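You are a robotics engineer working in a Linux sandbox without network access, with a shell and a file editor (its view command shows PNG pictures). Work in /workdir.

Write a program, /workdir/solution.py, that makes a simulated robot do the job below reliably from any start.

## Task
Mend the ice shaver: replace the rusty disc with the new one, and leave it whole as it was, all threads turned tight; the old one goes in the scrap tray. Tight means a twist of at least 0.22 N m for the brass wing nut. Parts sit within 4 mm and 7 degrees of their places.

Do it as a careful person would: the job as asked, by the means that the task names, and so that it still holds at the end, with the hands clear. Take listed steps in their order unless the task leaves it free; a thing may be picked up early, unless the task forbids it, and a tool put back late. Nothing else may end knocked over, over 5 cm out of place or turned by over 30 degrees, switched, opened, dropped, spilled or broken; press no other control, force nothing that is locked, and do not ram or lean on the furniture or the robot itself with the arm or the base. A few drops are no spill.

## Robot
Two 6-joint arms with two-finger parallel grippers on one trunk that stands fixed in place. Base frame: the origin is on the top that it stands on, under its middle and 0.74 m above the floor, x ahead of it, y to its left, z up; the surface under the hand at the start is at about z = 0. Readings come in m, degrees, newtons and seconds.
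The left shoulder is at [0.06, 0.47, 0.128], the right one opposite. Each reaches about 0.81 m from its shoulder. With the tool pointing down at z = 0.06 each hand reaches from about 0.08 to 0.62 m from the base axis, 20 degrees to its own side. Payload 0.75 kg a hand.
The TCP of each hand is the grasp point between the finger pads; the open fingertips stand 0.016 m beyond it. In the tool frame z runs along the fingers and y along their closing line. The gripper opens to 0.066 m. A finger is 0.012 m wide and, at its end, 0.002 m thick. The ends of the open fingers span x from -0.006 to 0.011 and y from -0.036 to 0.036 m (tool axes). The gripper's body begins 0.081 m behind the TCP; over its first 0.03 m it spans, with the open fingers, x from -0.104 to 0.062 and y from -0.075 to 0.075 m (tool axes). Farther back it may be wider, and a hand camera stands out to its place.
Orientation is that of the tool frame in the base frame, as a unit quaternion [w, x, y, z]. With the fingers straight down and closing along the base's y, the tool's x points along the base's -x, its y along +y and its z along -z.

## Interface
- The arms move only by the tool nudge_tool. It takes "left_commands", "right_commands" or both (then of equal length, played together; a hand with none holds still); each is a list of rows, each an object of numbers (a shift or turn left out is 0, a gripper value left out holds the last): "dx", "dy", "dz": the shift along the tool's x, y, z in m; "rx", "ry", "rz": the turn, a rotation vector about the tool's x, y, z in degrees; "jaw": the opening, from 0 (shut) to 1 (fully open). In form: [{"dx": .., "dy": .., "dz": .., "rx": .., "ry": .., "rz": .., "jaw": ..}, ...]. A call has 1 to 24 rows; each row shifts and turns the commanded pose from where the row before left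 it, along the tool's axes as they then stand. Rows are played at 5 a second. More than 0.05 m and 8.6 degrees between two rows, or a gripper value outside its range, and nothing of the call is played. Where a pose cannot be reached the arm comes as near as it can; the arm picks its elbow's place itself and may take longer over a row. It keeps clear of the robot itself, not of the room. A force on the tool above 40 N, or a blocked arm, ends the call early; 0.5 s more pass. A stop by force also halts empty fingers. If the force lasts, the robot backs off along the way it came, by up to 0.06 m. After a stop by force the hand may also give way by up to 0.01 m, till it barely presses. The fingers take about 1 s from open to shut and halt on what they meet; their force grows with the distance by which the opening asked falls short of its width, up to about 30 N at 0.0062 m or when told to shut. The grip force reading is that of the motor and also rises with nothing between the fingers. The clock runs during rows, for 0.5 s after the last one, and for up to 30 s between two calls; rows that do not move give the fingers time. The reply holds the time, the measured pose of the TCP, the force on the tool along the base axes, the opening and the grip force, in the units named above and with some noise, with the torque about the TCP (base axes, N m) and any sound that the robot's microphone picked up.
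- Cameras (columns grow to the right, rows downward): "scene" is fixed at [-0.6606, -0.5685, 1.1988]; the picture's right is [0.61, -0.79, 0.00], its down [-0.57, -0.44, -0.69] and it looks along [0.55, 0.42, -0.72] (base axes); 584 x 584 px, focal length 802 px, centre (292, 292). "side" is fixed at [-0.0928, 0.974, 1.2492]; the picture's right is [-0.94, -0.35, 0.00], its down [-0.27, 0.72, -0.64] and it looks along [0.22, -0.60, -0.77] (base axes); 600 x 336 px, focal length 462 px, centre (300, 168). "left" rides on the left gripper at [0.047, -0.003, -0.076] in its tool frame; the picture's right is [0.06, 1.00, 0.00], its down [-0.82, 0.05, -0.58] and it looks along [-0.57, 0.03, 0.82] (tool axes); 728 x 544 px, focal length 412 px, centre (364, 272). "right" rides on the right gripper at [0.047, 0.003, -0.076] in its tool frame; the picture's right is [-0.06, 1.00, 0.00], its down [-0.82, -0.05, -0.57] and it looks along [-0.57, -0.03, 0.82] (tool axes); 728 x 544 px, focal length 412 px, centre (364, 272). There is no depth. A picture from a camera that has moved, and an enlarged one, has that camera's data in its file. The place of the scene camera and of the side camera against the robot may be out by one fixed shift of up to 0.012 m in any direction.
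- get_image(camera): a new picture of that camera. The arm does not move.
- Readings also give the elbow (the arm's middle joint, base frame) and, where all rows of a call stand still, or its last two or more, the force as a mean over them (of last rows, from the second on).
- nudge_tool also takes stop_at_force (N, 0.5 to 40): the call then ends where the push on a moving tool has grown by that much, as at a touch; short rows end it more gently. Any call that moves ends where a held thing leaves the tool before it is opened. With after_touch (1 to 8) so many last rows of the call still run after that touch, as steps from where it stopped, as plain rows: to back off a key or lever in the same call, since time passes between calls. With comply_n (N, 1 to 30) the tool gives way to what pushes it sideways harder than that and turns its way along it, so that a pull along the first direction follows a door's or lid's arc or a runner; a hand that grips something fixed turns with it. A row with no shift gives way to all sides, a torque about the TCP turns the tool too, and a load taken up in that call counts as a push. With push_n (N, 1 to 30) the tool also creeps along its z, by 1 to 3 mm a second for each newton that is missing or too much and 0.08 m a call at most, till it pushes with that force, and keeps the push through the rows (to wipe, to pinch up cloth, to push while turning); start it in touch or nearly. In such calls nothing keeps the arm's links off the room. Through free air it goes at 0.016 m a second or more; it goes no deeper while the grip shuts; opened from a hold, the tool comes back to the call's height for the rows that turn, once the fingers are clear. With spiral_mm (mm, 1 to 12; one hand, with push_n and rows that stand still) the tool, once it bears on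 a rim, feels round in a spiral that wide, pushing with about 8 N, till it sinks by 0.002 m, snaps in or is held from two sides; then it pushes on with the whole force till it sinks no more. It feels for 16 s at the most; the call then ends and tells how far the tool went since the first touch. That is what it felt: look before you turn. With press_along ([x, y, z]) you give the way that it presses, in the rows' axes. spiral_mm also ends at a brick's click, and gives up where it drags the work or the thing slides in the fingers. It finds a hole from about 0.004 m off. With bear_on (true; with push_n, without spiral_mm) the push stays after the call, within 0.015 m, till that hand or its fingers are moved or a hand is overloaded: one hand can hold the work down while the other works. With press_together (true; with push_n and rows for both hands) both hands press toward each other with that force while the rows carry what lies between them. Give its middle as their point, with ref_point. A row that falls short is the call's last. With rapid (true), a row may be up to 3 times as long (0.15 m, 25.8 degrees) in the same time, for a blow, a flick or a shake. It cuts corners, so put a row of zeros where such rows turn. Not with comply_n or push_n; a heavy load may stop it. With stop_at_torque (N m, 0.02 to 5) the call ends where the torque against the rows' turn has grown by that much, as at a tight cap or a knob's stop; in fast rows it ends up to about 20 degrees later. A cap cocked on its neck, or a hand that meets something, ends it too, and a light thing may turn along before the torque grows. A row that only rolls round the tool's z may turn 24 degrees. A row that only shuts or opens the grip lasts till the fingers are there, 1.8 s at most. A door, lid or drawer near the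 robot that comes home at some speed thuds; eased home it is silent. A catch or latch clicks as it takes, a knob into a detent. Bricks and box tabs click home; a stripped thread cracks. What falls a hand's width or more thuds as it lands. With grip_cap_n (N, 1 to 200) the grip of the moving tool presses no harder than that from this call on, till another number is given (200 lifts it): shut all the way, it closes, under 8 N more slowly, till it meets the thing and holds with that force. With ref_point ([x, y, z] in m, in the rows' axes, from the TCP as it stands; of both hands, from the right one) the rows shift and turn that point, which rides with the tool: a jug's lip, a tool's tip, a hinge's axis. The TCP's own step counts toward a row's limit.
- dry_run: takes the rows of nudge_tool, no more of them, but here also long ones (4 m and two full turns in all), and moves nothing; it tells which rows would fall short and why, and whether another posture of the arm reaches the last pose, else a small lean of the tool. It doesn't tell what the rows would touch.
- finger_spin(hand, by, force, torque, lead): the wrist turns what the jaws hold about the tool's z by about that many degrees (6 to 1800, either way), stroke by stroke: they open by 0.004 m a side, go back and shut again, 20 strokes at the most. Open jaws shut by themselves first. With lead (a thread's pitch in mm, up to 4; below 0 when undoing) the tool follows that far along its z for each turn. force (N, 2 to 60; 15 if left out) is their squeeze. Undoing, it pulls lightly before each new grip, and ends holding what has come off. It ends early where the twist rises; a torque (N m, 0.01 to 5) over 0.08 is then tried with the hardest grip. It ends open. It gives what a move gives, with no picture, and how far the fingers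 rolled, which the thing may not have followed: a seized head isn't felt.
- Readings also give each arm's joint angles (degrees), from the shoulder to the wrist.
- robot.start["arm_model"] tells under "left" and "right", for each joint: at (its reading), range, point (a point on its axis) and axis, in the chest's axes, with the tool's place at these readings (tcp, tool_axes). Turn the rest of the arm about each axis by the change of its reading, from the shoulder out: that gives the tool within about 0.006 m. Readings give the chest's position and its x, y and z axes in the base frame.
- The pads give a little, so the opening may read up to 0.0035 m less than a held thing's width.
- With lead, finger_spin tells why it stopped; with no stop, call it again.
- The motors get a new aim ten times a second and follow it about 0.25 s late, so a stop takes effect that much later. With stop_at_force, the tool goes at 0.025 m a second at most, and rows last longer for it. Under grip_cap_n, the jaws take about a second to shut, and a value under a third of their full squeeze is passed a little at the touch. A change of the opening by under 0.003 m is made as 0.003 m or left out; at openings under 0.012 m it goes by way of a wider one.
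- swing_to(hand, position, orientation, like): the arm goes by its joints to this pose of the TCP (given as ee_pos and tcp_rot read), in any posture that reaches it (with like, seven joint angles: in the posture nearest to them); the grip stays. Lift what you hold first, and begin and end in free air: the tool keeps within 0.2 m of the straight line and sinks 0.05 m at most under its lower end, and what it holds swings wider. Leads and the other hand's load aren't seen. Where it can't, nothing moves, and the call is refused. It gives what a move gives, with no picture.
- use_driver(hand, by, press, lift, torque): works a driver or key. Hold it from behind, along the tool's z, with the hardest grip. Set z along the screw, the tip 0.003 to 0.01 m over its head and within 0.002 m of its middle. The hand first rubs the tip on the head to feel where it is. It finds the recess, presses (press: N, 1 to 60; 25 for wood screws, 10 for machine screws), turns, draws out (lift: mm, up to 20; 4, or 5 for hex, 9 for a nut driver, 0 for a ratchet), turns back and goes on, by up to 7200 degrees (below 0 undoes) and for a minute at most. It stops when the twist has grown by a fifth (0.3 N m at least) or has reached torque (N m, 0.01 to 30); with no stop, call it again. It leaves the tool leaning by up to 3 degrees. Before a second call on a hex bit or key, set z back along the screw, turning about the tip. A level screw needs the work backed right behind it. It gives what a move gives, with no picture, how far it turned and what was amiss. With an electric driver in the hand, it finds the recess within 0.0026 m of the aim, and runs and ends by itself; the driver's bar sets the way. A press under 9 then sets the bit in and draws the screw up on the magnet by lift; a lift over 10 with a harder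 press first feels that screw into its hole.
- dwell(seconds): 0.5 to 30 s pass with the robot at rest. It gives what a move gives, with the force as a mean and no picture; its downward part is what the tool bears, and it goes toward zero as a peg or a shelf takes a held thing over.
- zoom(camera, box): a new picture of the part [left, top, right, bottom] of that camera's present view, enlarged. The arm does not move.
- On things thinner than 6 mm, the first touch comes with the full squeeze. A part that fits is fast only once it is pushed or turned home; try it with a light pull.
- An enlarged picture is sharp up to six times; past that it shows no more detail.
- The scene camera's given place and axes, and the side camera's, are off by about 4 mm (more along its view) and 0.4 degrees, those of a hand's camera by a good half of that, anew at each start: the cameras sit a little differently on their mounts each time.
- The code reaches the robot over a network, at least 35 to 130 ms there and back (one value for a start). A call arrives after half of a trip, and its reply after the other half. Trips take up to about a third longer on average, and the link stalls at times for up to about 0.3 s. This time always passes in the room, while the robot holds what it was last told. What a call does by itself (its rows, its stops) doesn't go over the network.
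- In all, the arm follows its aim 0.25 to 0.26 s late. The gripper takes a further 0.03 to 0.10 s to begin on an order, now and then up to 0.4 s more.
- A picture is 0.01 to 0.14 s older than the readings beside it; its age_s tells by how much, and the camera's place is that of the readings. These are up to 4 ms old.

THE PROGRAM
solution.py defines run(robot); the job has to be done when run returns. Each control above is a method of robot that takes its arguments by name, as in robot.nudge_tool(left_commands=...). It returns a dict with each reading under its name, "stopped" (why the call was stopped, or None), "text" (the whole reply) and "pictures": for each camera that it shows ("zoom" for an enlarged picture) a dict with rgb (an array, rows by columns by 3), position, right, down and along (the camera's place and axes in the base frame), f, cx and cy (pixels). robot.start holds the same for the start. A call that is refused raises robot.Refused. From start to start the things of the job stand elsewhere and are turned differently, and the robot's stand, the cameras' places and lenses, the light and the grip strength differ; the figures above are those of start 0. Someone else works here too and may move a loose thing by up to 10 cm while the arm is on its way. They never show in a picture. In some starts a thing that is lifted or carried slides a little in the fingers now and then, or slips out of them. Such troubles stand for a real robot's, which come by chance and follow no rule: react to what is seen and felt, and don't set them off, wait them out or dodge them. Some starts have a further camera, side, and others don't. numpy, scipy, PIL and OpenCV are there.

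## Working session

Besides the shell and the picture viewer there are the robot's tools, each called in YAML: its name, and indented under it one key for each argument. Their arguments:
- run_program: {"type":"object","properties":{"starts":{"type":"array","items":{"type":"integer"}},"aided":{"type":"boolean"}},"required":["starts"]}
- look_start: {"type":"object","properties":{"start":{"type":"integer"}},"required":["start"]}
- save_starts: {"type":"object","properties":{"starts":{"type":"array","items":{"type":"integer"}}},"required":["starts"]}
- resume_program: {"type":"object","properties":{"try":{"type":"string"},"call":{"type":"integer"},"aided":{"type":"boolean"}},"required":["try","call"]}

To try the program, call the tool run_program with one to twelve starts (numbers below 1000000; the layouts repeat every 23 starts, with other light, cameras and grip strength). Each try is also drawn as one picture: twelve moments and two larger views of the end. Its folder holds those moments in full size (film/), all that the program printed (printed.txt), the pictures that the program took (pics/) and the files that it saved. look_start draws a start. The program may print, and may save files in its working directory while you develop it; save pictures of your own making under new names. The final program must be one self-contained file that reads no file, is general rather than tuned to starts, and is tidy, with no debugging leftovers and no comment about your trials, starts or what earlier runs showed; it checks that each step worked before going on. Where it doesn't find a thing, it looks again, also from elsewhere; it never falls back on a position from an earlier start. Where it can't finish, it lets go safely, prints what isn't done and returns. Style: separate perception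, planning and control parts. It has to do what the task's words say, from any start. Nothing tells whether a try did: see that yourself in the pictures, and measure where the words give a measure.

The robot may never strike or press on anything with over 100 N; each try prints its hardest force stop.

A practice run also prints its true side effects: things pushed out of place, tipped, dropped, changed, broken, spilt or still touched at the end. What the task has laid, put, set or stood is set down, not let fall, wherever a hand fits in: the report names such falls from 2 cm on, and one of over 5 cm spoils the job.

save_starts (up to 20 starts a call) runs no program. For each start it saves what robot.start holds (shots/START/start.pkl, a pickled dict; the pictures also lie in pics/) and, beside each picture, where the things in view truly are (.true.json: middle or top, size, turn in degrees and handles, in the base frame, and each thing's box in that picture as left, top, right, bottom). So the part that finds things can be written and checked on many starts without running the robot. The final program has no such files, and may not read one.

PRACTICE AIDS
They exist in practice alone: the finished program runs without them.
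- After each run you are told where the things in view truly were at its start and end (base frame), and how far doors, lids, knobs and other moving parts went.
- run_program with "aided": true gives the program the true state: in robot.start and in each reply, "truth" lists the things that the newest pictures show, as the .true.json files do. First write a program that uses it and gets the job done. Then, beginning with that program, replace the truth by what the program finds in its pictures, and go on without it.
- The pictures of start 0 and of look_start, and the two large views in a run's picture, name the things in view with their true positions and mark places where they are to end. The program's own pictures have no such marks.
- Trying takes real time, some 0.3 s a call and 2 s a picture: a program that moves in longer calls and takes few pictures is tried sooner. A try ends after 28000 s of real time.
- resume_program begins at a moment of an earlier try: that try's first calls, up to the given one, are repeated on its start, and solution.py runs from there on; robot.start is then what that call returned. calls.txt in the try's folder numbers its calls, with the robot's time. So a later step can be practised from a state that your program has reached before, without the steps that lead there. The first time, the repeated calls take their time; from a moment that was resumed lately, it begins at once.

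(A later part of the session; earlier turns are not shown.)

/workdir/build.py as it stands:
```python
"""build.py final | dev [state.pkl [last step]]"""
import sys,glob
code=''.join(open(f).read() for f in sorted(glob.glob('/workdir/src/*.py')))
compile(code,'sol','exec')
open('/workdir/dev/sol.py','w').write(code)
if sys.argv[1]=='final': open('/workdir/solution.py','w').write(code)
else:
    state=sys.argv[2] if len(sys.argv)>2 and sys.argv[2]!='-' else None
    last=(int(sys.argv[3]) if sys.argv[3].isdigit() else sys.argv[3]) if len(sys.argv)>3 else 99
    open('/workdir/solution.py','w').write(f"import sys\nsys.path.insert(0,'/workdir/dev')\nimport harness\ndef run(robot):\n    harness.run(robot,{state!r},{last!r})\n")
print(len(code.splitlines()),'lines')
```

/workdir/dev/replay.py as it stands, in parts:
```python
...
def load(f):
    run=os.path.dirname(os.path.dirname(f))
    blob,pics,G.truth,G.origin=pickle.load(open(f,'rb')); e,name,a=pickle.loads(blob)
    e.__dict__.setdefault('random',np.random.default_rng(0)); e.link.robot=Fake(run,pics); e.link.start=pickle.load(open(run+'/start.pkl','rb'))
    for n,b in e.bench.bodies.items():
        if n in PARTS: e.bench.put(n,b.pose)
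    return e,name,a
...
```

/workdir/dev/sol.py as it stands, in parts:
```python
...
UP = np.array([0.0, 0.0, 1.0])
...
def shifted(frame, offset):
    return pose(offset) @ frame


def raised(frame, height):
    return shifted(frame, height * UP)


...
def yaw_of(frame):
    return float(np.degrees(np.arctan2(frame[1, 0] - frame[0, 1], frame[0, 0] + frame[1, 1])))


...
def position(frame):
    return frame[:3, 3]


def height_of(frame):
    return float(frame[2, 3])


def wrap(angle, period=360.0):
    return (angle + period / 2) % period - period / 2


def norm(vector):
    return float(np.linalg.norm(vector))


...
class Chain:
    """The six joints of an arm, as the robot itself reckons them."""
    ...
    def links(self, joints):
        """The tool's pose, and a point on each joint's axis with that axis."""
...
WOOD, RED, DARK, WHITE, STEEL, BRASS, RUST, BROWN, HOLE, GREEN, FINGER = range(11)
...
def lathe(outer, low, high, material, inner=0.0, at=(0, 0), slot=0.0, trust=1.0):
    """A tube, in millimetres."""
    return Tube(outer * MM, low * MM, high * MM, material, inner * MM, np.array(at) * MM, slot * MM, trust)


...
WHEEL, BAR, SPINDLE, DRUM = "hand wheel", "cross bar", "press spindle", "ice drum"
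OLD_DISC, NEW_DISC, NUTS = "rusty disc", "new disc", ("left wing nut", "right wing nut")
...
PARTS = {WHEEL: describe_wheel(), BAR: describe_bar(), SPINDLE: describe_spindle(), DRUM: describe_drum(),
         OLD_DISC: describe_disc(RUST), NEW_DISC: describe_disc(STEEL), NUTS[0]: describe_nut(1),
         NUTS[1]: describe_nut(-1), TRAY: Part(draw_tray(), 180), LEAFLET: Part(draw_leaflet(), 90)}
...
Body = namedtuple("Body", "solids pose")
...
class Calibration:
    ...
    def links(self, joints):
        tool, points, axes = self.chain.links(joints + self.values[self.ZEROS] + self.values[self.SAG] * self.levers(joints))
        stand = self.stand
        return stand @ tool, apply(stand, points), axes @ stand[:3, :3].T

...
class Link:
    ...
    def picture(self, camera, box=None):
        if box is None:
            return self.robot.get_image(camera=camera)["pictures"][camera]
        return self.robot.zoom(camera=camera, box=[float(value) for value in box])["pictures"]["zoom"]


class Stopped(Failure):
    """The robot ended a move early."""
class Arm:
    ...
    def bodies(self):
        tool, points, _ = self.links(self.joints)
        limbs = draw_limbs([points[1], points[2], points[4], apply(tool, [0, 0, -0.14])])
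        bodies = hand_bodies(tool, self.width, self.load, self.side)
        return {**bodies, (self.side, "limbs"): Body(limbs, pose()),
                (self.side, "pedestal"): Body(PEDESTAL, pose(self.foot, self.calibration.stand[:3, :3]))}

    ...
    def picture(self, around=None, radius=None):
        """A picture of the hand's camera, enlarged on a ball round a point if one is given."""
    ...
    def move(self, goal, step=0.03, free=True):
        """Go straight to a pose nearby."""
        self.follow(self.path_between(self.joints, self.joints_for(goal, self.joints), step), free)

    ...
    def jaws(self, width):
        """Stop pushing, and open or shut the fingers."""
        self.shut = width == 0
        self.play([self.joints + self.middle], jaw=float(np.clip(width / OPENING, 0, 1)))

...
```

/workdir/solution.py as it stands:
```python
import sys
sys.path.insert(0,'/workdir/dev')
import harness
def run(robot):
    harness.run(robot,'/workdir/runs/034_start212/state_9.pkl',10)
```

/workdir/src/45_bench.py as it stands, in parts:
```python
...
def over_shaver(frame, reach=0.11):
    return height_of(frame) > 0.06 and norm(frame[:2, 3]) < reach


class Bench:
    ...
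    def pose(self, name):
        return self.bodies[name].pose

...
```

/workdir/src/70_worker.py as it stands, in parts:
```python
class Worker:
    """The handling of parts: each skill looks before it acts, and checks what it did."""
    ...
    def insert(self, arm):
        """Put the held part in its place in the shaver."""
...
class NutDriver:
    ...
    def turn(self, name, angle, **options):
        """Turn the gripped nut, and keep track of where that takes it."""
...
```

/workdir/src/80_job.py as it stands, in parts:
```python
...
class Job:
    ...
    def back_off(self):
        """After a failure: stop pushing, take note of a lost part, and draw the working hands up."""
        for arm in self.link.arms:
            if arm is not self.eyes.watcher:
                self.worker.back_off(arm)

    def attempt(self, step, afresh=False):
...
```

```bash
cd /workdir; cat > exp/askew.py <<'E'
# practice experiment: let go of parts just over the shaver, and recover
import re
start=int(re.search(r'start(\d+)',os.getcwd()).group(1)); rng=np.random.default_rng(start)
class D: target=None; n=0
OFF={WHEEL:(.003,.012),BAR:(.003,.012),SPINDLE:(.004,.016),DRUM:(.004,.014),OLD_DISC:(.005,.022),NUTS[0]:(.002,.006),NUTS[1]:(.002,.006)}
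UPTO={WHEEL:.01,BAR:.01,SPINDLE:.03,DRUM:.06,OLD_DISC:.06,NUTS[0]:.005,NUTS[1]:.005}
_park=sol.Worker.park
def park(s,arm,taker=None):
    if arm.load.name==D.target and D.n>0 and over_shaver(arm.carried):
        D.n-=1; name=D.target; part=PARTS[name]
        off=turn(rng.uniform(0,360)*UP)[:,0]*rng.uniform(*OFF[name])+UP*(part.entry+.012+rng.uniform(0,UPTO[name]))
        goal=shifted(part.home@pose(yaw=wrap(yaw_of(arm.carried),part.period)),off)
        goal=shifted(arm.tool,position(goal)-position(arm.carried))
        arm.move(raised(arm.tool,max(0,height_of(goal)-height_of(arm.tool)))); arm.move(goal); at=arm.carried
        arm.jaws(arm.width+.012); arm.move(raised(arm.tool,.04)); arm.jaws(0)
        ts=[]
        for cam in ('right','left','scene'):
            job.link.picture(cam); ts+=[t for t in G.truth if t['name']==TN.get(name,name)]
        ts.sort(key=lambda t:norm((np.array(t['centre'])-G.origin-position(at))[:2])+(1 if name in NUTS and abs(t['centre'][2]-.174)<.002 else 0))
        D.t=t=ts[0] if ts else None
        print('DROP %s from %s -> %s'%(name,fmt(at),t and '%s tilt %d yaw %d'%((np.array(t['centre'])-G.origin)*1000,t['tilt'],wrap(t['yaw']+90))))
        raise Stopped('dropped')
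    return _park(s,arm,taker)
sol.Worker.park=park
steps=job.steps(); order=[WHEEL,NUTS[1],NUTS[0],BAR,SPINDLE,DRUM,OLD_DISC]
plan=[(0,0,0,1,1,1,3),(0,0,0,0,0,2,3),(1,0,0,0,2,0,3),(0,1,1,1,0,0,3)][start%4]
for i,(title,step) in enumerate(steps[:10]):
    pickle.dump((job,i,G.n,G.origin,job.link.start),open('state_%d.pkl'%i,'wb'))
    print('== %d %s (call %d)'%(i,title,G.n))
    if i>=3: D.target=order[i-3]; D.n=plan[i-3]
    job.TRIES=4+D.n
    if not job.attempt(step):
        print('NOT RECOVERED',title); t=D.t
        if t is None or job.left.load: break
        c=(np.array(t['centre'])-G.origin)*1000
        if c[2]>62 and norm(c[:2])<120: break
        job.back_off(); job.bench.bodies.pop(D.target,None)
        job.bench.bodies['junk%d'%i]=Body([lathe(25 if D.target in NUTS else 70,0,max(2,2*c[2]),DARK,trust=0)],pose(c/1000*[1,1,0]))
else: print('ALL OFF')
E
python3 build.py dev - /workdir/exp/askew.py
```

```text
2407 lines
```

run_program:
  starts: [214,215,216,217,218,219,220,221]
  aided: true

```text
start 214: the program ran to its end; ended at 1580 s after 595 calls; force stops 0; side effects: none; picture: runs/035_start214/film.png
truly, at the start (base frame, m): new disc middle [0.138, 0.299, 0.009], turned -24.0 degrees; ice drum middle [0.08, 0.1, 0.112], turned -90.0 degrees; press spindle middle [0.08, 0.1, 0.146], turned -90.0 degrees; cross bar middle [0.08, 0.1, 0.163], turned -90.0 degrees; hand wheel middle [0.08, 0.099, 0.206], turned -90.0 degrees; brass wing nut middle [0.08, 0.178, 0.174], turned -90.0 degrees; brass wing nut middle [0.08, 0.022, 0.173], turned -90.0 degrees; shave tray top [0.16, -0.27, 0.004], turned -90.0 degrees; shaver leaflet middle [0.333, 0.432, 0.133], turned -93.0 degrees; scrap tray middle [0.16, -0.27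, 0.011], turned -90.0 degrees
truly, at the end (base frame, m): new disc middle [0.138, 0.299, 0.009], turned -24.0 degrees; ice drum middle [0.081, 0.099, 0.112], turned -90.0 degrees; press spindle middle [0.079, 0.1, 0.146], turned -91.0 degrees; cross bar middle [0.08, 0.1, 0.163], turned -90.0 degrees; hand wheel middle [0.129, 0.099, 0.156], turned -100.0 degrees; brass wing nut middle [0.08, 0.178, 0.174], turned -90.0 degrees; brass wing nut middle [0.08, 0.022, 0.173], turned -90.0 degrees; rusty disc middle [0.08, 0.1, 0.091], turned -90.0 degrees; shave tray top [0.16, -0.27, 0.004], turned -90.0 degrees; shaver leaflet middle [0.333, 0.432, 0.133], turned -93.0 degrees
104: DROP hand wheel from (5.5 5.0 212.2 y0.1 t1.5) -> [ 49.0  -1.0 156.0] tilt 124 yaw -10
104:     dropped
271:     out of reach
275:     out of reach
421:     the right hand does not find the hand wheel
595:     the right hand does not find the hand wheel
595: NOT RECOVERED take off the hand wheel

start 215: the program ran to its end; ended at 971 s after 587 calls; force stops 0; side effects: none; picture: runs/035_start215/film.png
truly, at the start (base frame, m): new disc middle [0.29, 0.147, 0.009], turned -37.0 degrees; ice drum middle [0.13, 0.05, 0.112], turned -90.0 degrees; press spindle middle [0.13, 0.05, 0.146], turned -90.0 degrees; cross bar middle [0.13, 0.05, 0.163], turned -90.0 degrees; hand wheel middle [0.13, 0.049, 0.206], turned -90.0 degrees; brass wing nut middle [0.13, 0.128, 0.174], turned -90.0 degrees; brass wing nut middle [0.13, -0.028, 0.173], turned -90.0 degrees; shave tray top [0.21, -0.32, 0.004], turned -90.0 degrees; scrap tray middle [0.21, -0.32, 0.011], turned -90.0 degrees; shaver leaflet middle [0.502, 0.358, 0.133], turned -96.0 degrees
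truly, at the end (base frame, m): new disc middle [0.29, 0.147, 0.009], turned -37.0 degrees; ice drum middle [0.13, 0.05, 0.112], turned -90.0 degrees; press spindle middle [0.13, 0.05, 0.146], turned -90.0 degrees; cross bar middle [0.13, 0.05, 0.163], turned -90.0 degrees; hand wheel middle [0.183, 0.242, 0.021], turned -90.0 degrees; brass wing nut middle [0.334, 0.128, 0.011], turned 142.0 degrees; brass wing nut middle [0.266, 0.276, 0.012], turned -90.0 degrees; rusty disc middle [0.13, 0.05, 0.091], turned -90.0 degrees; shave tray top [0.21, -0.32, 0.004], turned -90.0 degrees; shaver leaflet middle [0.502, 0.358, 0.133], turned -96.0 degrees; scrap tray middle [0.21, -0.32, 0.011], turned -90.0 degrees
234: DROP right wing nut from (1.3 -78.8 182.1 y114.6 t2.4) -> [  0.0 -78.0 180.0] tilt 0 yaw 118
234:     dropped
238:     out of reach
263:     stopped in row 5 (left hand): the arm was blocked (hand on something outside); the commanded pose is now the measured one
275:     the right wing nut is not seen at the shaver
430:     stopped in row 6 (left hand): the held thing left the tool; the commanded pose is now the measured one
475:     the right hand cannot get at the left wing nut
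515:     the right hand cannot get at the left wing nut
551:     out of reach
587:     the right hand cannot get at the left wing nut
587: NOT RECOVERED take off the left wing nut

start 216: the program ran to its end; ended at 846 s after 636 calls; force stops 0; side effects: none; picture: runs/035_start216/film.png
truly, at the start (base frame, m): new disc middle [0.042, 0.28, 0.009], turned -177.0 degrees; ice drum middle [0.13, 0.1, 0.112], turned -90.0 degrees; press spindle middle [0.13, 0.1, 0.146], turned -90.0 degrees; cross bar middle [0.13, 0.1, 0.163], turned -90.0 degrees; hand wheel middle [0.13, 0.099, 0.206], turned -90.0 degrees; brass wing nut middle [0.13, 0.178, 0.174], turned -90.0 degrees; brass wing nut middle [0.13, 0.022, 0.173], turned -90.0 degrees; shave tray top [0.21, -0.27, 0.004], turned -90.0 degrees; shaver leaflet middle [0.368, 0.54, 0.133], turned -84.0 degrees; scrap tray middle [0.21, -0.27, 0.011], turned -90.0 degrees
truly, at the end (base frame, m): new disc middle [0.042, 0.28, 0.009], turned -177.0 degrees; ice drum middle [0.216, 0.394, 0.026], turned 180.0 degrees; press spindle middle [0.362, 0.249, 0.054], turned -120.0 degrees; cross bar middle [0.259, -0.002, 0.013], turned -57.0 degrees; hand wheel middle [0.192, 0.274, 0.021], turned -90.0 degrees; brass wing nut middle [0.289, 0.202, 0.012], turned -112.0 degrees; brass wing nut middle [0.324, 0.153, 0.012], turned -112.0 degrees; rusty disc middle [0.193, -0.074, 0.009], turned 46.0 degrees; shave tray top [0.21, -0.27, 0.004], turned -90.0 degrees; scrap tray middle [0.21, -0.27, 0.011], turned -90.0 degrees
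353: DROP cross bar from (8.5 -4.3 217.4 y-0.3 t0.3) -> [ 129.0 -102.0   13.0] tilt 0 yaw 33
353:     dropped
391: DROP press spindle from (-13.3 -7.5 179.4 y-0.8 t0.7) -> [ -2.0  -1.0 146.0] tilt 0 yaw -12
391:     dropped
452: DROP ice drum from (-7.6 -1.5 107.5 y-0.0 t0.3) -> [   0.0    0.0  112.0] tilt 0 yaw 1
452:     dropped
521: DROP rusty disc from (9.2 6.8 132.7 y0.2 t0.2) -> [   9.0    4.0  100.0] tilt 10 yaw -3
521:     dropped
554: DROP rusty disc from (-7.8 -13.7 161.4 y-3.3 t9.5) -> [ 2.0 -8.0 99.0] tilt 19 yaw -15
554:     dropped
586: DROP rusty disc from (-9.2 -2.2 131.7 y-13.6 t15.3) -> [ 3.0 -6.0 99.0] tilt 12 yaw -11
586:     dropped
636: ALL OFF

start 217: the program ran to its end; ended at 2100 s after 1063 calls; force stops 0; side effects: none; picture: runs/035_start217/film.png
truly, at the start (base frame, m): new disc middle [0.246, 0.369, 0.009], turned -33.0 degrees; ice drum middle [0.13, 0.1, 0.112], turned -90.0 degrees; press spindle middle [0.13, 0.1, 0.146], turned -90.0 degrees; cross bar middle [0.13, 0.1, 0.163], turned -90.0 degrees; hand wheel middle [0.13, 0.099, 0.206], turned -90.0 degrees; brass wing nut middle [0.13, 0.178, 0.174], turned -90.0 degrees; brass wing nut middle [0.13, 0.022, 0.173], turned -90.0 degrees; rusty disc middle [0.13, 0.1, 0.091], turned -90.0 degrees; shave tray top [0.21, -0.27, 0.004], turned -90.0 degrees; shaver leaflet middle [0.466, 0.434, 0.133], turned -85.0 degrees; scrap tray middle [0.21, -0.27, 0.011], turned -90.0 degrees
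truly, at the end (base frame, m): new disc middle [0.246, 0.369, 0.009], turned -33.0 degrees; ice drum middle [0.352, 0.026, 0.026], turned -139.0 degrees; press spindle middle [0.28, 0.541, 0.054], turned -90.0 degrees; cross bar middle [0.027, 0.243, 0.013], turned -150.0 degrees; hand wheel middle [0.267, 0.232, 0.021], turned -90.0 degrees; brass wing nut middle [0.195, 0.279, 0.012], turned -112.0 degrees; brass wing nut middle [0.315, 0.135, 0.012], turned -112.0 degrees; rusty disc middle [0.143, 0.078, 0.089], turned 117.0 degrees; shave tray top [0.21, -0.27, 0.004], turned -90.0 degrees
428: DROP ice drum from (6.9 -7.0 149.9 y-1.6 t0.5) -> [222.0 -74.0  26.0] tilt 180 yaw -49
428:     dropped
475: DROP rusty disc from (-7.5 -9.7 160.4 y-0.2 t0.5) -> [ 13.0 -22.0  89.0] tilt 168 yaw -153
475:     dropped
612:     out of reach
661:     out of reach
831:     out of reach
847:     out of reach
1059:     the right hand does not find the rusty disc
1063:     out of reach
1063: NOT RECOVERED take off the rusty disc

start 218: the program ran to its end; ended at 2175 s after 1072 calls; force stops 0; side effects: none; picture: runs/035_start218/film.png
truly, at the start (base frame, m): new disc middle [0.112, 0.302, 0.009], turned 76.0 degrees; ice drum middle [0.13, 0.1, 0.112], turned -90.0 degrees; press spindle middle [0.13, 0.1, 0.146], turned -90.0 degrees; cross bar middle [0.13, 0.1, 0.163], turned -90.0 degrees; hand wheel middle [0.13, 0.099, 0.206], turned -90.0 degrees; brass wing nut middle [0.13, 0.178, 0.174], turned -90.0 degrees; brass wing nut middle [0.13, 0.022, 0.173], turned -90.0 degrees; shave tray top [0.21, -0.27, 0.004], turned -90.0 degrees; shaver leaflet middle [0.416, 0.386, 0.133], turned -106.0 degrees; scrap tray middle [0.21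, -0.27, 0.011], turned -90.0 degrees
truly, at the end (base frame, m): new disc middle [0.112, 0.302, 0.009], turned 76.0 degrees; ice drum middle [0.241, 0.435, 0.026], turned -90.0 degrees; press spindle middle [-0.023, 0.234, 0.054], turned -90.0 degrees; cross bar middle [0.253, 0.603, 0.013], turned -90.0 degrees; hand wheel middle [0.306, 0.05, 0.008], turned -104.0 degrees; brass wing nut middle [0.216, 0.329, 0.012], turned -111.0 degrees; brass wing nut middle [0.204, 0.271, 0.012], turned -110.0 degrees; rusty disc middle [0.182, -0.068, 0.009], turned -90.0 degrees; shave tray top [0.21, -0.27, 0.004], turned -90.0 degrees; scrap tray middle [0.21, -0.27, 0.011], turned -90.0 degrees
101: DROP hand wheel from (8.4 -0.3 221.8 y0.3 t1.7) -> [176.0 -50.0   8.0] tilt 160 yaw -14
101:     dropped
234:     out of reach
372:     out of reach
483:     out of reach
555:     out of reach
555: NOT RECOVERED take off the hand wheel
822: DROP press spindle from (-4.7 -3.8 158.5 y0.6 t0.5) -> [ -1.0  -2.0 146.0] tilt 0 yaw 5
822:     dropped
851: DROP press spindle from (-0.2 4.7 170.9 y4.2 t0.3) -> [ -1.0  -1.0 146.0] tilt 0 yaw 1
851:     dropped
949: DROP rusty disc from (-18.3 8.9 134.8 y0.1 t0.7) -> [-24.0  15.0 103.0] tilt 0 yaw 6
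949:     dropped
990: DROP rusty disc from (-13.9 14.3 145.7 y-174.5 t0.5) -> [-17.0  13.0 103.0] tilt 0 yaw 5
990:     dropped
1026: DROP rusty disc from (-5.7 4.4 149.7 y-174.7 t0.2) -> [  3.0   6.0  98.0] tilt 11 yaw 10
1026:     dropped
1072: ALL OFF

start 219: the program ran to its end; ended at 906 s after 617 calls; force stops 0; side effects: none; picture: runs/035_start219/film.png
truly, at the start (base frame, m): new disc middle [0.201, 0.264, 0.009], turned -60.0 degrees; ice drum middle [0.13, 0.1, 0.112], turned -90.0 degrees; press spindle middle [0.13, 0.1, 0.146], turned -90.0 degrees; cross bar middle [0.13, 0.1, 0.163], turned -90.0 degrees; hand wheel middle [0.13, 0.099, 0.206], turned -90.0 degrees; brass wing nut middle [0.13, 0.178, 0.174], turned -90.0 degrees; brass wing nut middle [0.13, 0.022, 0.173], turned -90.0 degrees; shave tray top [0.21, -0.27, 0.004], turned -90.0 degrees; shaver leaflet middle [0.513, 0.399, 0.133], turned -91.0 degrees; scrap tray middle [0.21, -0.27, 0.011], turned -90.0 degrees
truly, at the end (base frame, m): 
214: DROP right wing nut from (-3.0 -81.5 184.7 y113.6 t0.8) -> [-142.0 -229.0    8.0] tilt 90 yaw -159
214:     dropped
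327: DROP left wing nut from (2.0 78.0 184.5 y113.3 t0.7) -> [   0.0   78.0  180.0] tilt 0 yaw 112
327:     dropped
400: DROP cross bar from (4.9 1.8 220.8 y0.2 t0.8) -> [ 184.0   66.0   15.0] tilt 172 yaw 65
400:     dropped
506: DROP rusty disc from (1.0 15.0 107.0 y0.3 t0.5) -> [  0.0   0.0  91.0] tilt 0 yaw 0
506:     dropped
541: DROP rusty disc from (-19.0 3.8 110.1 y-179.9 t0.3) -> [  0.0   0.0  91.0] tilt 0 yaw 0
541:     dropped
578: DROP rusty disc from (-3.8 5.9 110.6 y-2.7 t27.6) -> [  0.0   0.0  91.0] tilt 0 yaw 0
578:     dropped
617: ALL OFF

start 220: the program ran to its end; ended at 1930 s after 1114 calls; force stops 0; side effects: none; picture: runs/035_start220/film.png
truly, at the start (base frame, m): new disc middle [0.286, 0.085, 0.009], turned 26.0 degrees; ice drum middle [0.13, 0.1, 0.112], turned -90.0 degrees; press spindle middle [0.13, 0.1, 0.146], turned -90.0 degrees; cross bar middle [0.13, 0.1, 0.163], turned -90.0 degrees; hand wheel middle [0.13, 0.099, 0.206], turned -90.0 degrees; brass wing nut middle [0.13, 0.178, 0.174], turned -90.0 degrees; brass wing nut middle [0.13, 0.022, 0.173], turned -90.0 degrees; shave tray top [0.21, -0.27, 0.004], turned -90.0 degrees; scrap tray middle [0.21, -0.27, 0.011], turned -90.0 degrees; shaver leaflet middle [0.465, 0.435, 0.133], turned -84.0 degrees
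truly, at the end (base frame, m): new disc middle [0.286, 0.085, 0.009], turned 26.0 degrees; ice drum middle [0.287, 0.47, 0.026], turned -148.0 degrees; press spindle middle [0.321, 0.29, 0.054], turned -90.0 degrees; cross bar middle [0.011, 0.243, 0.013], turned -149.0 degrees; hand wheel middle [0.19, 0.278, 0.021], turned -90.0 degrees; brass wing nut middle [0.261, 0.338, 0.012], turned -112.0 degrees; brass wing nut middle [0.273, 0.23, 0.012], turned -112.0 degrees; rusty disc middle [0.166, -0.072, 0.009], turned -89.0 degrees; shave tray top [0.21, -0.27, 0.004], turned -90.0 degrees; scrap tray middle [0.21, -0.27, 0.011], turned -90.0 degrees
347: DROP cross bar from (3.1 -3.0 221.3 y-0.1 t0.9) -> [  40.0    7.0  159.0] tilt 30 yaw -18
347:     dropped
563:     out of reach
804:     out of reach
878: DROP press spindle from (5.9 -3.2 173.3 y4.7 t2.5) -> [ -1.0   0.0 146.0] tilt 0 yaw 25
878:     dropped
936: DROP ice drum from (-15.2 -8.9 156.1 y-0.7 t0.5) -> [  6.0  -4.0 118.0] tilt 7 yaw -10
936:     dropped
1005: DROP rusty disc from (5.3 7.6 122.2 y0.1 t0.2) -> [   0.0    3.0  101.0] tilt 26 yaw 3
1005:     dropped
1041: DROP rusty disc from (5.5 -8.0 152.6 y-177.5 t26.2) -> [ 3.0 -4.0 98.0] tilt 9 yaw -8
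1041:     dropped
1074: DROP rusty disc from (11.1 -14.0 118.6 y-6.6 t9.0) -> [  0.0   0.0  91.0] tilt 0 yaw -2
1074:     dropped
1114: ALL OFF

start 221: the program ran to its end; ended at 871 s after 657 calls; force stops 0; side effects: none; picture: runs/035_start221/film.png
truly, at the start (base frame, m): new disc middle [0.238, 0.356, 0.009], turned 90.0 degrees; ice drum middle [0.13, 0.1, 0.112], turned -90.0 degrees; press spindle middle [0.13, 0.1, 0.146], turned -90.0 degrees; cross bar middle [0.13, 0.1, 0.163], turned -90.0 degrees; hand wheel middle [0.13, 0.099, 0.206], turned -90.0 degrees; brass wing nut middle [0.13, 0.178, 0.174], turned -90.0 degrees; brass wing nut middle [0.13, 0.022, 0.173], turned -90.0 degrees; shave tray top [0.21, -0.27, 0.004], turned -90.0 degrees; shaver leaflet middle [0.459, 0.406, 0.133], turned -79.0 degrees; scrap tray middle [0.21, -0.27, 0.011], turned -90.0 degrees
truly, at the end (base frame, m): new disc middle [0.238, 0.356, 0.009], turned 90.0 degrees; ice drum middle [0.168, 0.674, 0.026], turned -63.0 degrees; press spindle middle [0.275, 0.518, 0.054], turned -90.0 degrees; cross bar middle [0.035, 0.244, 0.013], turned 180.0 degrees; hand wheel middle [0.274, 0.23, 0.021], turned -90.0 degrees; brass wing nut middle [0.19, 0.279, 0.012], turned -82.0 degrees; brass wing nut middle [0.311, 0.133, 0.012], turned -112.0 degrees; rusty disc middle [0.274, 0.001, 0.009], turned -60.0 degrees; shave tray top [0.21, -0.27, 0.004], turned -90.0 degrees; scrap tray middle [0.21, -0.27, 0.011], turned -90.0 degrees; shaver leaflet middle [0.459, 0.406, 0.133], turned -79.0 degrees
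383:     stopped in row 1 (left hand): the held thing left the tool; the commanded pose is now the measured one
448: DROP ice drum from (-6.3 2.7 159.4 y-0.5 t1.0) -> [ -4.0   4.0 118.0] tilt 7 yaw 31
448:     dropped
475: DROP ice drum from (-4.0 -6.6 157.8 y21.8 t7.1) -> [   0.0    0.0  112.0] tilt 0 yaw 32
475:     dropped
544: DROP rusty disc from (-2.4 8.0 111.4 y0.0 t0.5) -> [   0.0    3.0  102.0] tilt 20 yaw -1
544:     dropped
577: DROP rusty disc from (-7.4 -8.1 161.4 y-1.0 t20.1) -> [  0.0 -11.0  99.0] tilt 26 yaw 17
577:     dropped
613: DROP rusty disc from (-2.0 7.9 136.1 y135.7 t26.6) -> [ -7.0   0.0 100.0] tilt 8 yaw 4
613:     dropped
657: ALL OFF
```

```bash
cd /workdir; ./lg 035_start215 226 300 190 | cut -c1-190 | head -50
```

```text
  [ 226   345] measure l right wing nut  (-1.8 -79.8 194.4 y114.4 t2.4) true(-2 -79 194 y114 t1) err(0.4 -0.4 0.6 y0) grip (-0.2 0.8 20.3 h-69.5 t1.1) dT [ 0.0  0.4  0.0 -0.0  0.0  0.1] dW [
  [ 231   352] jaws 0.0 (0.3 -78.3 247.5 h45.1 t1.8) F[-2.6 13.5 -6.4]
DROP right wing nut from (1.3 -78.8 182.1 y114.6 t2.4) -> [  0.0 -78.0 180.0] tilt 0 yaw 118
    dropped
  [ 238   364] TEXT ['left hand out of reach, approached as far as the arm can: row 19 (row 19: the arm is stretched; short by 0.003 m and 3.0 degrees)']
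  [ 238   364] travel l (0.0 -78.0 271.7 h-90.0 t0.0) 2 calls miss [ -0.3   0.7  -0.4   1.2   0.1 -17.5] 0.1s
    out of reach
  [ 243   371] travel l (0.0 -78.0 211.7 h-90.0 t0.0) 3 calls miss [ 1.0 -0.2  1.1 -0.5 -0.0  0.1] 0.1s
  [ 245   371] measure l right wing nut  (1.0 -80.6 168.9 y-49.7 t15.3) true(0 -78 169 y118 t0) err(-0.2 0.1 -0.3 y12) dT [-0.3 -0.8 -1.0  0.0 -0.1  0.0] dW [-0.0  0.1 -0.1] | 0.86 0.51 0.79
  [ 249   379] travel l (-1.2 -75.9 217.7 h-139.7 t15.3) 3 calls miss [-0.4 -0.8 -0.6  0.2 -0.3  0.2] 0.1s
  [ 251   379] measure l right wing nut  (0.6 -80.0 169.1 y-53.7 t11.8) true(0 -78 169 y118 t0) err(-0.3 0.1 0.1 y8) dT [-0.5 -0.2  0.4  0.0 -0.0 -0.0] dW [ 0.1  0.0  0.1] | frame 0.92/366 b
  [ 253   381] settle 2 [ 0.4  0.7 -0.5  0.2 -0.0  0.1]
  [ 257   384] feel_to True (-2.1 -75.1 190.3 h-143.9 t11.4) F[ 0.9 -7.1  3.0] lagz [ 2.4  1.1  0.3 -0.1] Fz [ 3.5  3.9  4.5  3.0] xy [ 1.1 -1.2]
  [ 261   387] settle 4 [ 0.2  0.4 -0.2 -0.2 -0.1  0.0]
  [ 262   388] jaws 16.8 (-2.2 -76.4 187.1 h-143.7 t11.5) F[ 1.7 -8.8  2.3]
  [ 263   390] STOPPED stopped in row 5 (left hand): the arm was blocked (hand on something outside); the commanded pose is now the measured one | time_s: 390.0 / left_ee_pos: [0.119, -0.032
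  [ 263   390] roll 189 (-10.0 -84.3 196.2 h-92.2 t14.1) tw -0.14 lag 0.00 w 0.0 F[-1.1 -8.4 11.2]
    stopped in row 5 (left hand): the arm was blocked (hand on something outside); the commanded pose is now the measured one
  [ 270   396] feel_to True (-5.0 -82.7 231.0 h-99.7 t13.3) F[-1.0  3.5 -5.3] lagz [ 2.3  2.1  8.0  7.6  4.1] Fz [-4.0 -4.5 -5.2 -5.4 -5.3] xy [-3.1 -0.9]
  [ 273   400] travel l (0.0 -78.0 218.8 h-114.2 t0.0) 2 calls miss [-1.5 -0.3  3.3 -0.8 -0.1  1.0] 0.1s
  [ 275   400] measure l right wing nut FAIL (0.0 -78.0 169.3 y-24.2 t0.0) true(0 -78 168 y53 t0) err(0.0 0.0 0.5 y-77) dT [ 0.1  0.6  0.7 -0.0  0.0  0.0] dW [ 0.0  0.0 -0.0] | 0.88 0.60 0.3
    the right wing nut is not seen at the shaver
  [ 281   412] feel_to True (1.3 -76.7 255.5 h-115.7 t1.1) F[-1.7 15.9 -8.1] lagz [ 1.2  1.2  1.7  1.5  1.3] Fz [-7.0 -7.3 -8.2 -8.2 -8.1] xy [ 0.1  0.3]
  [ 283   416] travel l (0.0 -78.0 271.7 h-90.0 t0.0) 2 calls miss [-0.3 -1.4 -0.2  0.5  0.2  0.4] 0.1s
  [ 285   416] measure l right wing nut  (-0.3 -78.1 168.9 y52.9 t1.1) true(0 -78 168 y53 t0) err(-0.2 0.0 0.1 y-0) dT [ 0.2  0.1 -1.8 -0.0  0.0  0.1] dW [-0.0 -0.1  0.0] | 0.89 0.54 0.59 0.
  [ 289   431] travel l (-0.0 -77.9 218.4 h-37.1 t1.1) 3 calls miss [-1.3 -0.8 -1.1 -0.3  0.0 -0.4] 0.1s
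  [ 291   431] measure l right wing nut  (-0.4 -78.0 168.9 y53.0 t0.6) true(0 -78 168 y53 t0) err(-0.3 0.1 0.1 y-0) dT [-0.2 -0.0  1.7 -0.0 -0.2 -0.1] dW [-0.1  0.2 -0.1] | frame 0.93/411 ba
  [ 292   432] settle 1 [ 1.1  0.3  0.9 -0.0 -0.2 -0.1]
  [ 295   435] feel_to True (-0.2 -77.2 185.1 h-37.2 t0.6) F[-0.5  1.9 -0.7] lagz [-0.1 -0.6  5.2] Fz [ 5.4  5.2 -0.7] xy [-0.1 -0.7]
  [ 297   436] settle 2 [-0.3  0.4 -0.1  0.3  0.0 -0.1]
  [ 298   438] jaws 15.8 (0.6 -78.6 188.4 h-37.2 t0.9) F[  1.9 -11.6   3.9]
  [ 299   439] roll 82 (0.6 -77.6 188.5 h44.5 t0.7) tw 0.02 lag -3.11 w 15.8 F[ 0.9 -2.5  1.8]
```

```bash
cd /workdir; ./lg 035_start215 420 478 170 | head -40; grep -h "TEXT.*reach" runs/035*/log.txt | cut -c1-260 | head -8
```

```text
  [ 420   594] roll -183 (0.6 77.2 188.6 h-138.2 t0.3) tw -0.02 lag -3.26 w 52.8 F[ 0.0 -0.3  0.2]
  [ 425   598] settle 5 [-0.4 -0.0  0.1  0.0  0.2  0.1]
  [ 426   599] jaws 14.8 (0.1 78.4 187.6 h-138.7 t0.2) F[-0.1  1.1 -0.3]
  [ 427   602] roll 184 (0.1 77.9 188.8 h44.6 t0.3) tw -0.04 lag -4.12 w 14.6 F[-1.2  6.1  0.2]
  [ 429   603] yields True (0.3 76.7 194.0 h45.1 t0.3) F[-1.0  6.5 -4.4]
  [ 430   606] STOPPED stopped in row 6 (left hand): the held thing left the tool; the commanded pose is now the measured one | time_s: 605.5 / left_ee_pos: [0.1266, 0.12
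    stopped in row 6 (left hand): the held thing left the tool; the commanded pose is now the measured one
  [ 437   611] feel_to True (-0.8 75.3 247.3 h45.0 t0.4) F[-1.0  4.8 -4.4] lagz [ 0.5  1.5 -0.1  0.6  0.2] Fz [-4.3 -4.9 -5.1 -4.5 -4.4] xy [ 1.1 -0.2]
  [ 440   623] travel l (0.0 78.0 271.7 h-90.0 t0.0) 3 calls miss [-1.3 -0.1  2.4 -0.5  0.1 -0.2] 0.1s
  [ 442   623] measure l left wing nut FAIL (0.0 78.0 162.2 y0.0 t0.0) true(136 226 0 y0 t0) err(-136.0 -148.0 161.4 y0) dT [-0.7 -0.2  0.0  0.1 -0.0 -0.0] dW [ 0.1 -0.0 
  [ 446   623] spot  left wing nut (198.7 72.0 12.1 y42.6 t118.7) | 0.72 0.61 0.43 0.71 0.64 RUMMAGE best 0.92/38 2.7s
  [ 449   642] travel l (178.5 81.0 109.5 h0.0 t0.0) 3 calls miss [ 1.1  1.3 -0.4 -0.1 -0.3  0.1] 0.1s
  [ 450   642] locate l left wing nut True (199.9 70.0 12.4 y53.7 t118.8) true(204 78 -6 y-128 t126) err(1.7 -0.1 -4.0 y2) | 0.86 0.66 0.64 0.64 0.65 RUMMAGE best 0.87/53
  [ 456   665] travel l (234.5 66.0 109.5 h150.0 t0.0) 6 calls miss [-0.5  0.9  0.4  0.1 -0.0  0.2] 0.2s
  [ 457   665] locate l left wing nut True (197.2 71.1 12.9 y50.0 t118.8) true(204 78 -6 y-128 t126) err(-0.5 0.6 -3.4 y-2) | lnut 0.83/62 0.1s
  [ 462   680] travel l (193.5 107.0 109.5 h-60.0 t0.0) 5 calls miss [ 0.0  0.0 -0.8  0.1  0.0 -0.0] 0.2s
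  [ 463   680] locate l left wing nut True (198.4 69.5 12.2 y52.4 t118.7) true(204 78 -6 y-128 t126) err(0.4 -0.7 -4.2 y0) | lnut 0.79/52 0.1s
  [ 465   686] travel l (6.6 211.4 328.7 h-70.0 t0.0) 2 calls miss [-1.3 -4.7 -0.1  1.0  0.3 -0.2] 0.1s
  [ 467   692] travel r (206.5 4.0 81.2 h90.0 t30.0) 2 calls miss [ 0.1  0.8 -0.3  0.4 -0.1  0.3] 0.1s
  [ 468   692] locate r left wing nut True (200.0 74.2 13.0 y40.5 t118.8) true(204 78 -6 y-128 t126) err(3.4 2.6 -3.4 y-11) | lnut 0.87/53 0.1s
  [ 469   696] travel r (244.5 14.1 81.2 h120.0 t30.0) 1 calls miss [-1.5 -1.1 -0.6 -0.3 -0.0  0.2] 0.1s
  [ 470   696] locate r left wing nut True (198.4 74.3 12.2 y42.1 t118.7) true(204 78 -6 y-128 t126) err(1.7 2.8 -4.2 y-10) | lnut 0.88/50 0.1s
  [ 474   706] travel r (168.5 14.1 81.2 h60.0 t30.0) 4 calls miss [-0.3  1.2 -4.2 -0.2  0.4 -0.5] 0.2s
  [ 475   706] locate r left wing nut True (200.2 75.7 12.7 y24.5 t118.6) true(204 78 -6 y-128 t126) err(5.1 1.8 -3.6 y-28) | 0.72 0.63 0.63 0.59 0.50 RUMMAGE best 0.72/5
    the right hand cannot get at the left wing nut
  [ 271   670] TEXT ["right hand out of reach, approached as far as the arm can: row 14 (row 14: the arm would meet the robot's body; short by 0.008 m and 2.0 degrees)"]
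  [ 275   676] TEXT ['right hand out of reach, approached as far as the arm can: row 14 (row 14: joint 5 at its end (1 is at the shoulder); short by 0.029 m and 5.0 degrees)']
  [ 238   364] TEXT ['left hand out of reach, approached as far as the arm can: row 19 (row 19: the arm is stretched; short by 0.003 m and 3.0 degrees)']
  [ 551   884] TEXT ['right hand out of reach, approached as far as the arm can: row 5 (row 5: the arm is stretched; short by 0.004 m and 0.0 degrees)']
  [ 612   983] TEXT ["right hand out of reach, approached as far as the arm can: row 13 (row 13: the arm would meet the robot's body; short by 0.005 m and 2.0 degrees)"]
  [ 661  1102] TEXT ['left hand out of reach, approached as far as the arm can: row 16 (row 16: the arm is stretched; short by 0.004 m and 2.0 degrees)']
  [ 831  1511] TEXT ["right hand out of reach, approached as far as the arm can: row 6 (row 6: the arm can't take that pose from this posture; short by 0.006 m and 2.0 degrees)"]
  [ 847  1557] TEXT ['left hand out of reach, approached as far as the arm can: row 15 (row 15: the arm is stretched; short by 0.011 m and 0.0 degrees)']
```

```bash
cd /workdir; ./lg 035_start220 347 840 210 | grep -E "measure|reach|cross bar True" | head -12; python3 - <<'E'
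import sys,glob,pickle,numpy as np
sys.path.insert(0,'/workdir/dev')
from tq import *
np.set_printoptions(precision=1,suppress=True,linewidth=200)
st=pickle.load(open('/workdir/runs/035_start215/start.pkl','rb')); m=st['arm_model']['left']; print(np.array(m['range']).T); ch=Chain(m,np.array(st['chest position']))
for e in range(-30,30,5):
    j=np.array([0,0,e,0,90,0.]); t,p,a=ch.links(j); print(e,round(norm(p[4]-p[1])*1000),end='; ')
print()
R=load('035_start215',238,238); print(R[:,-6:])
for d in sorted(glob.glob('/workdir/runs/034*')):
    R=load(d.split('/')[-1]); print(d[-3:],R[:,-6:].min(0),R[:,-6:].max(0))
E
```

```text
  [ 353   513] measure l cross bar FAIL (0.0 0.0 150.0 y0.0 t0.0) true(40 7 120 y-18 t30) err(-40.0 -7.0 4.1 y18) dT [-0.3 -0.8 -1.0 -0.0 -0.1 -0.0] dW [-0.5  0.2 -0.4] | 0.61 0.24 0.33 0.32 0.34 RUMMAGE best 0
  [ 563  1026] TEXT ["right hand out of reach, approached as far as the arm can: row 15 (row 15: the arm would meet the robot's body; short by 0.006 m and 2.0 degrees)"]
    out of reach
  [ 575  1042] measure l cross bar FAIL (0.0 0.0 150.0 y0.0 t0.0) true(40 7 120 y-18 t30) err(-40.0 -7.0 4.1 y18) dT [-0.8 -0.2 -0.4 -0.1 -0.2 -0.1] dW [-0.2  0.2 -0.4] | 0.61 0.26 0.33 0.32 0.32 RUMMAGE best 0
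  [ 804  1596] TEXT ["right hand out of reach, approached as far as the arm can: row 7 (row 7: the arm can't take that pose from this posture; short by 0.005 m and 2.0 degrees)"]
    out of reach
  [ 814  1608] measure l cross bar  (2.1 -3.0 141.4 y-37.0 t4.9) true(1 -6 138 y-39 t0) err(0.4 2.1 3.4 y2) dT [-0.4  0.3  0.5 -0.0 -0.1  0.1] dW [-0.2  0.3 -0.4] | 0.75 0.43 0.63 0.49 0.63 RUMMAGE best 0.52/38
  [ 819  1626] measure l cross bar  (1.2 -6.0 138.0 y-38.6 t0.3) true(1 -6 138 y-39 t0) err(0.2 0.1 0.1 y0) dT [ 0.3 -0.5 -0.1  0.1  0.0  0.0] dW [-0.0 -0.1 -0.1] | 0.79 0.96 0.60 0.44 0.95 /539 1.1s
  [ 831  1641] measure l cross bar  (0.7 -6.5 210.4 y-38.8 t0.3) true(1 -7 210 y-39 t0) err(-0.3 0.5 0.4 y0) grip (0.1 -3.8 18.4 h-90.1 t0.3) dT [-0.4  0.2 -0.4 -0.0  0.0 -0.2] dW [ 0.3 -0.0  0.5] | frame 0.92/
  [ 832  1641] check_load l cross bar True (0.7 -6.3 210.5 y-38.8 t0.4) true(1 -7 210 y-39 t0) err(-0.2 0.6 0.5 y0) grip (0.0 -3.8 18.3 h-90.2 t0.3) | bar 0.99/347 0.2s
  [ 836  1649] check_load l cross bar True (-121.3 139.2 47.8 y-60.2 t0.4) true(-121 139 47 y-60 t1) err(-0.4 0.2 -0.2 y-0) grip (0.1 -3.8 18.3 h-90.2 t0.3) | bar 0.99/346 0.1s
[[-175. -104.    0.    2. -175. -105. -175.]
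 [ 175.   70.    0.  178.  175.  126.  175.]]
-30 567; -25 576; -20 584; -15 590; -10 596; -5 600; 0 603; 5 605; 10 606; 15 606; 20 604; 25 602; 
[[ 81.3  43.1  12.6   2.1 122.7   8.9]]
202 [-110.1  -31.4   51.2   -1.6   44.1 -141.8] [103.5  40.  145.3   7.2 110.1 135.4]
203 [-111.2  -34.7   51.9   -2.2   43.7 -114.5] [103.4  39.9 149.3   6.3 110.3 137.9]
204 [-110.8  -28.4   14.8   -2.4   42.6 -120.5] [101.7  59.2 147.6   4.8 121.2 137.3]
205 [-109.3  -35.6   54.9   -3.    41.4 -162.6] [111.3  36.  151.1   2.9 108.4 139.9]
206 [-109.9  -31.1   27.7   -1.3   42.6 -111.5] [ 85.5  41.8 149.1   6.5 108.6 138.5]
207 [-110.1  -32.1   54.6   -0.3   43.1 -141.9] [104.8  38.5 143.1   9.  109.6 133.6]
208 [-109.8  -36.3   49.7   -4.6   41.6 -125.6] [106.2  40.9 154.4   3.7 107.9 134.5]
209 [-110.7  -33.    55.    -2.5   41.9 -117.1] [ 97.7  38.9 152.    5.3 109.1 138. ]
210 [-112.   -32.5   52.4   -0.7   42.8 -123.9] [101.8  38.5 149.6  11.9 110.2 134.4]
211 [-110.4  -32.2   52.6   -1.9   44.5 -121.4] [102.5  39.3 151.1   6.7 110.7 134.8]
212 [-109.4  -31.7   58.6   -4.9   42.6 -148.5] [100.3  25.7 143.5   6.1 109.2 128.4]
213 [-110.7  -35.6   62.4   -2.9   44.5 -152.8] [114.4  35.3 150.1   4.2 110.2 142.5]
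```

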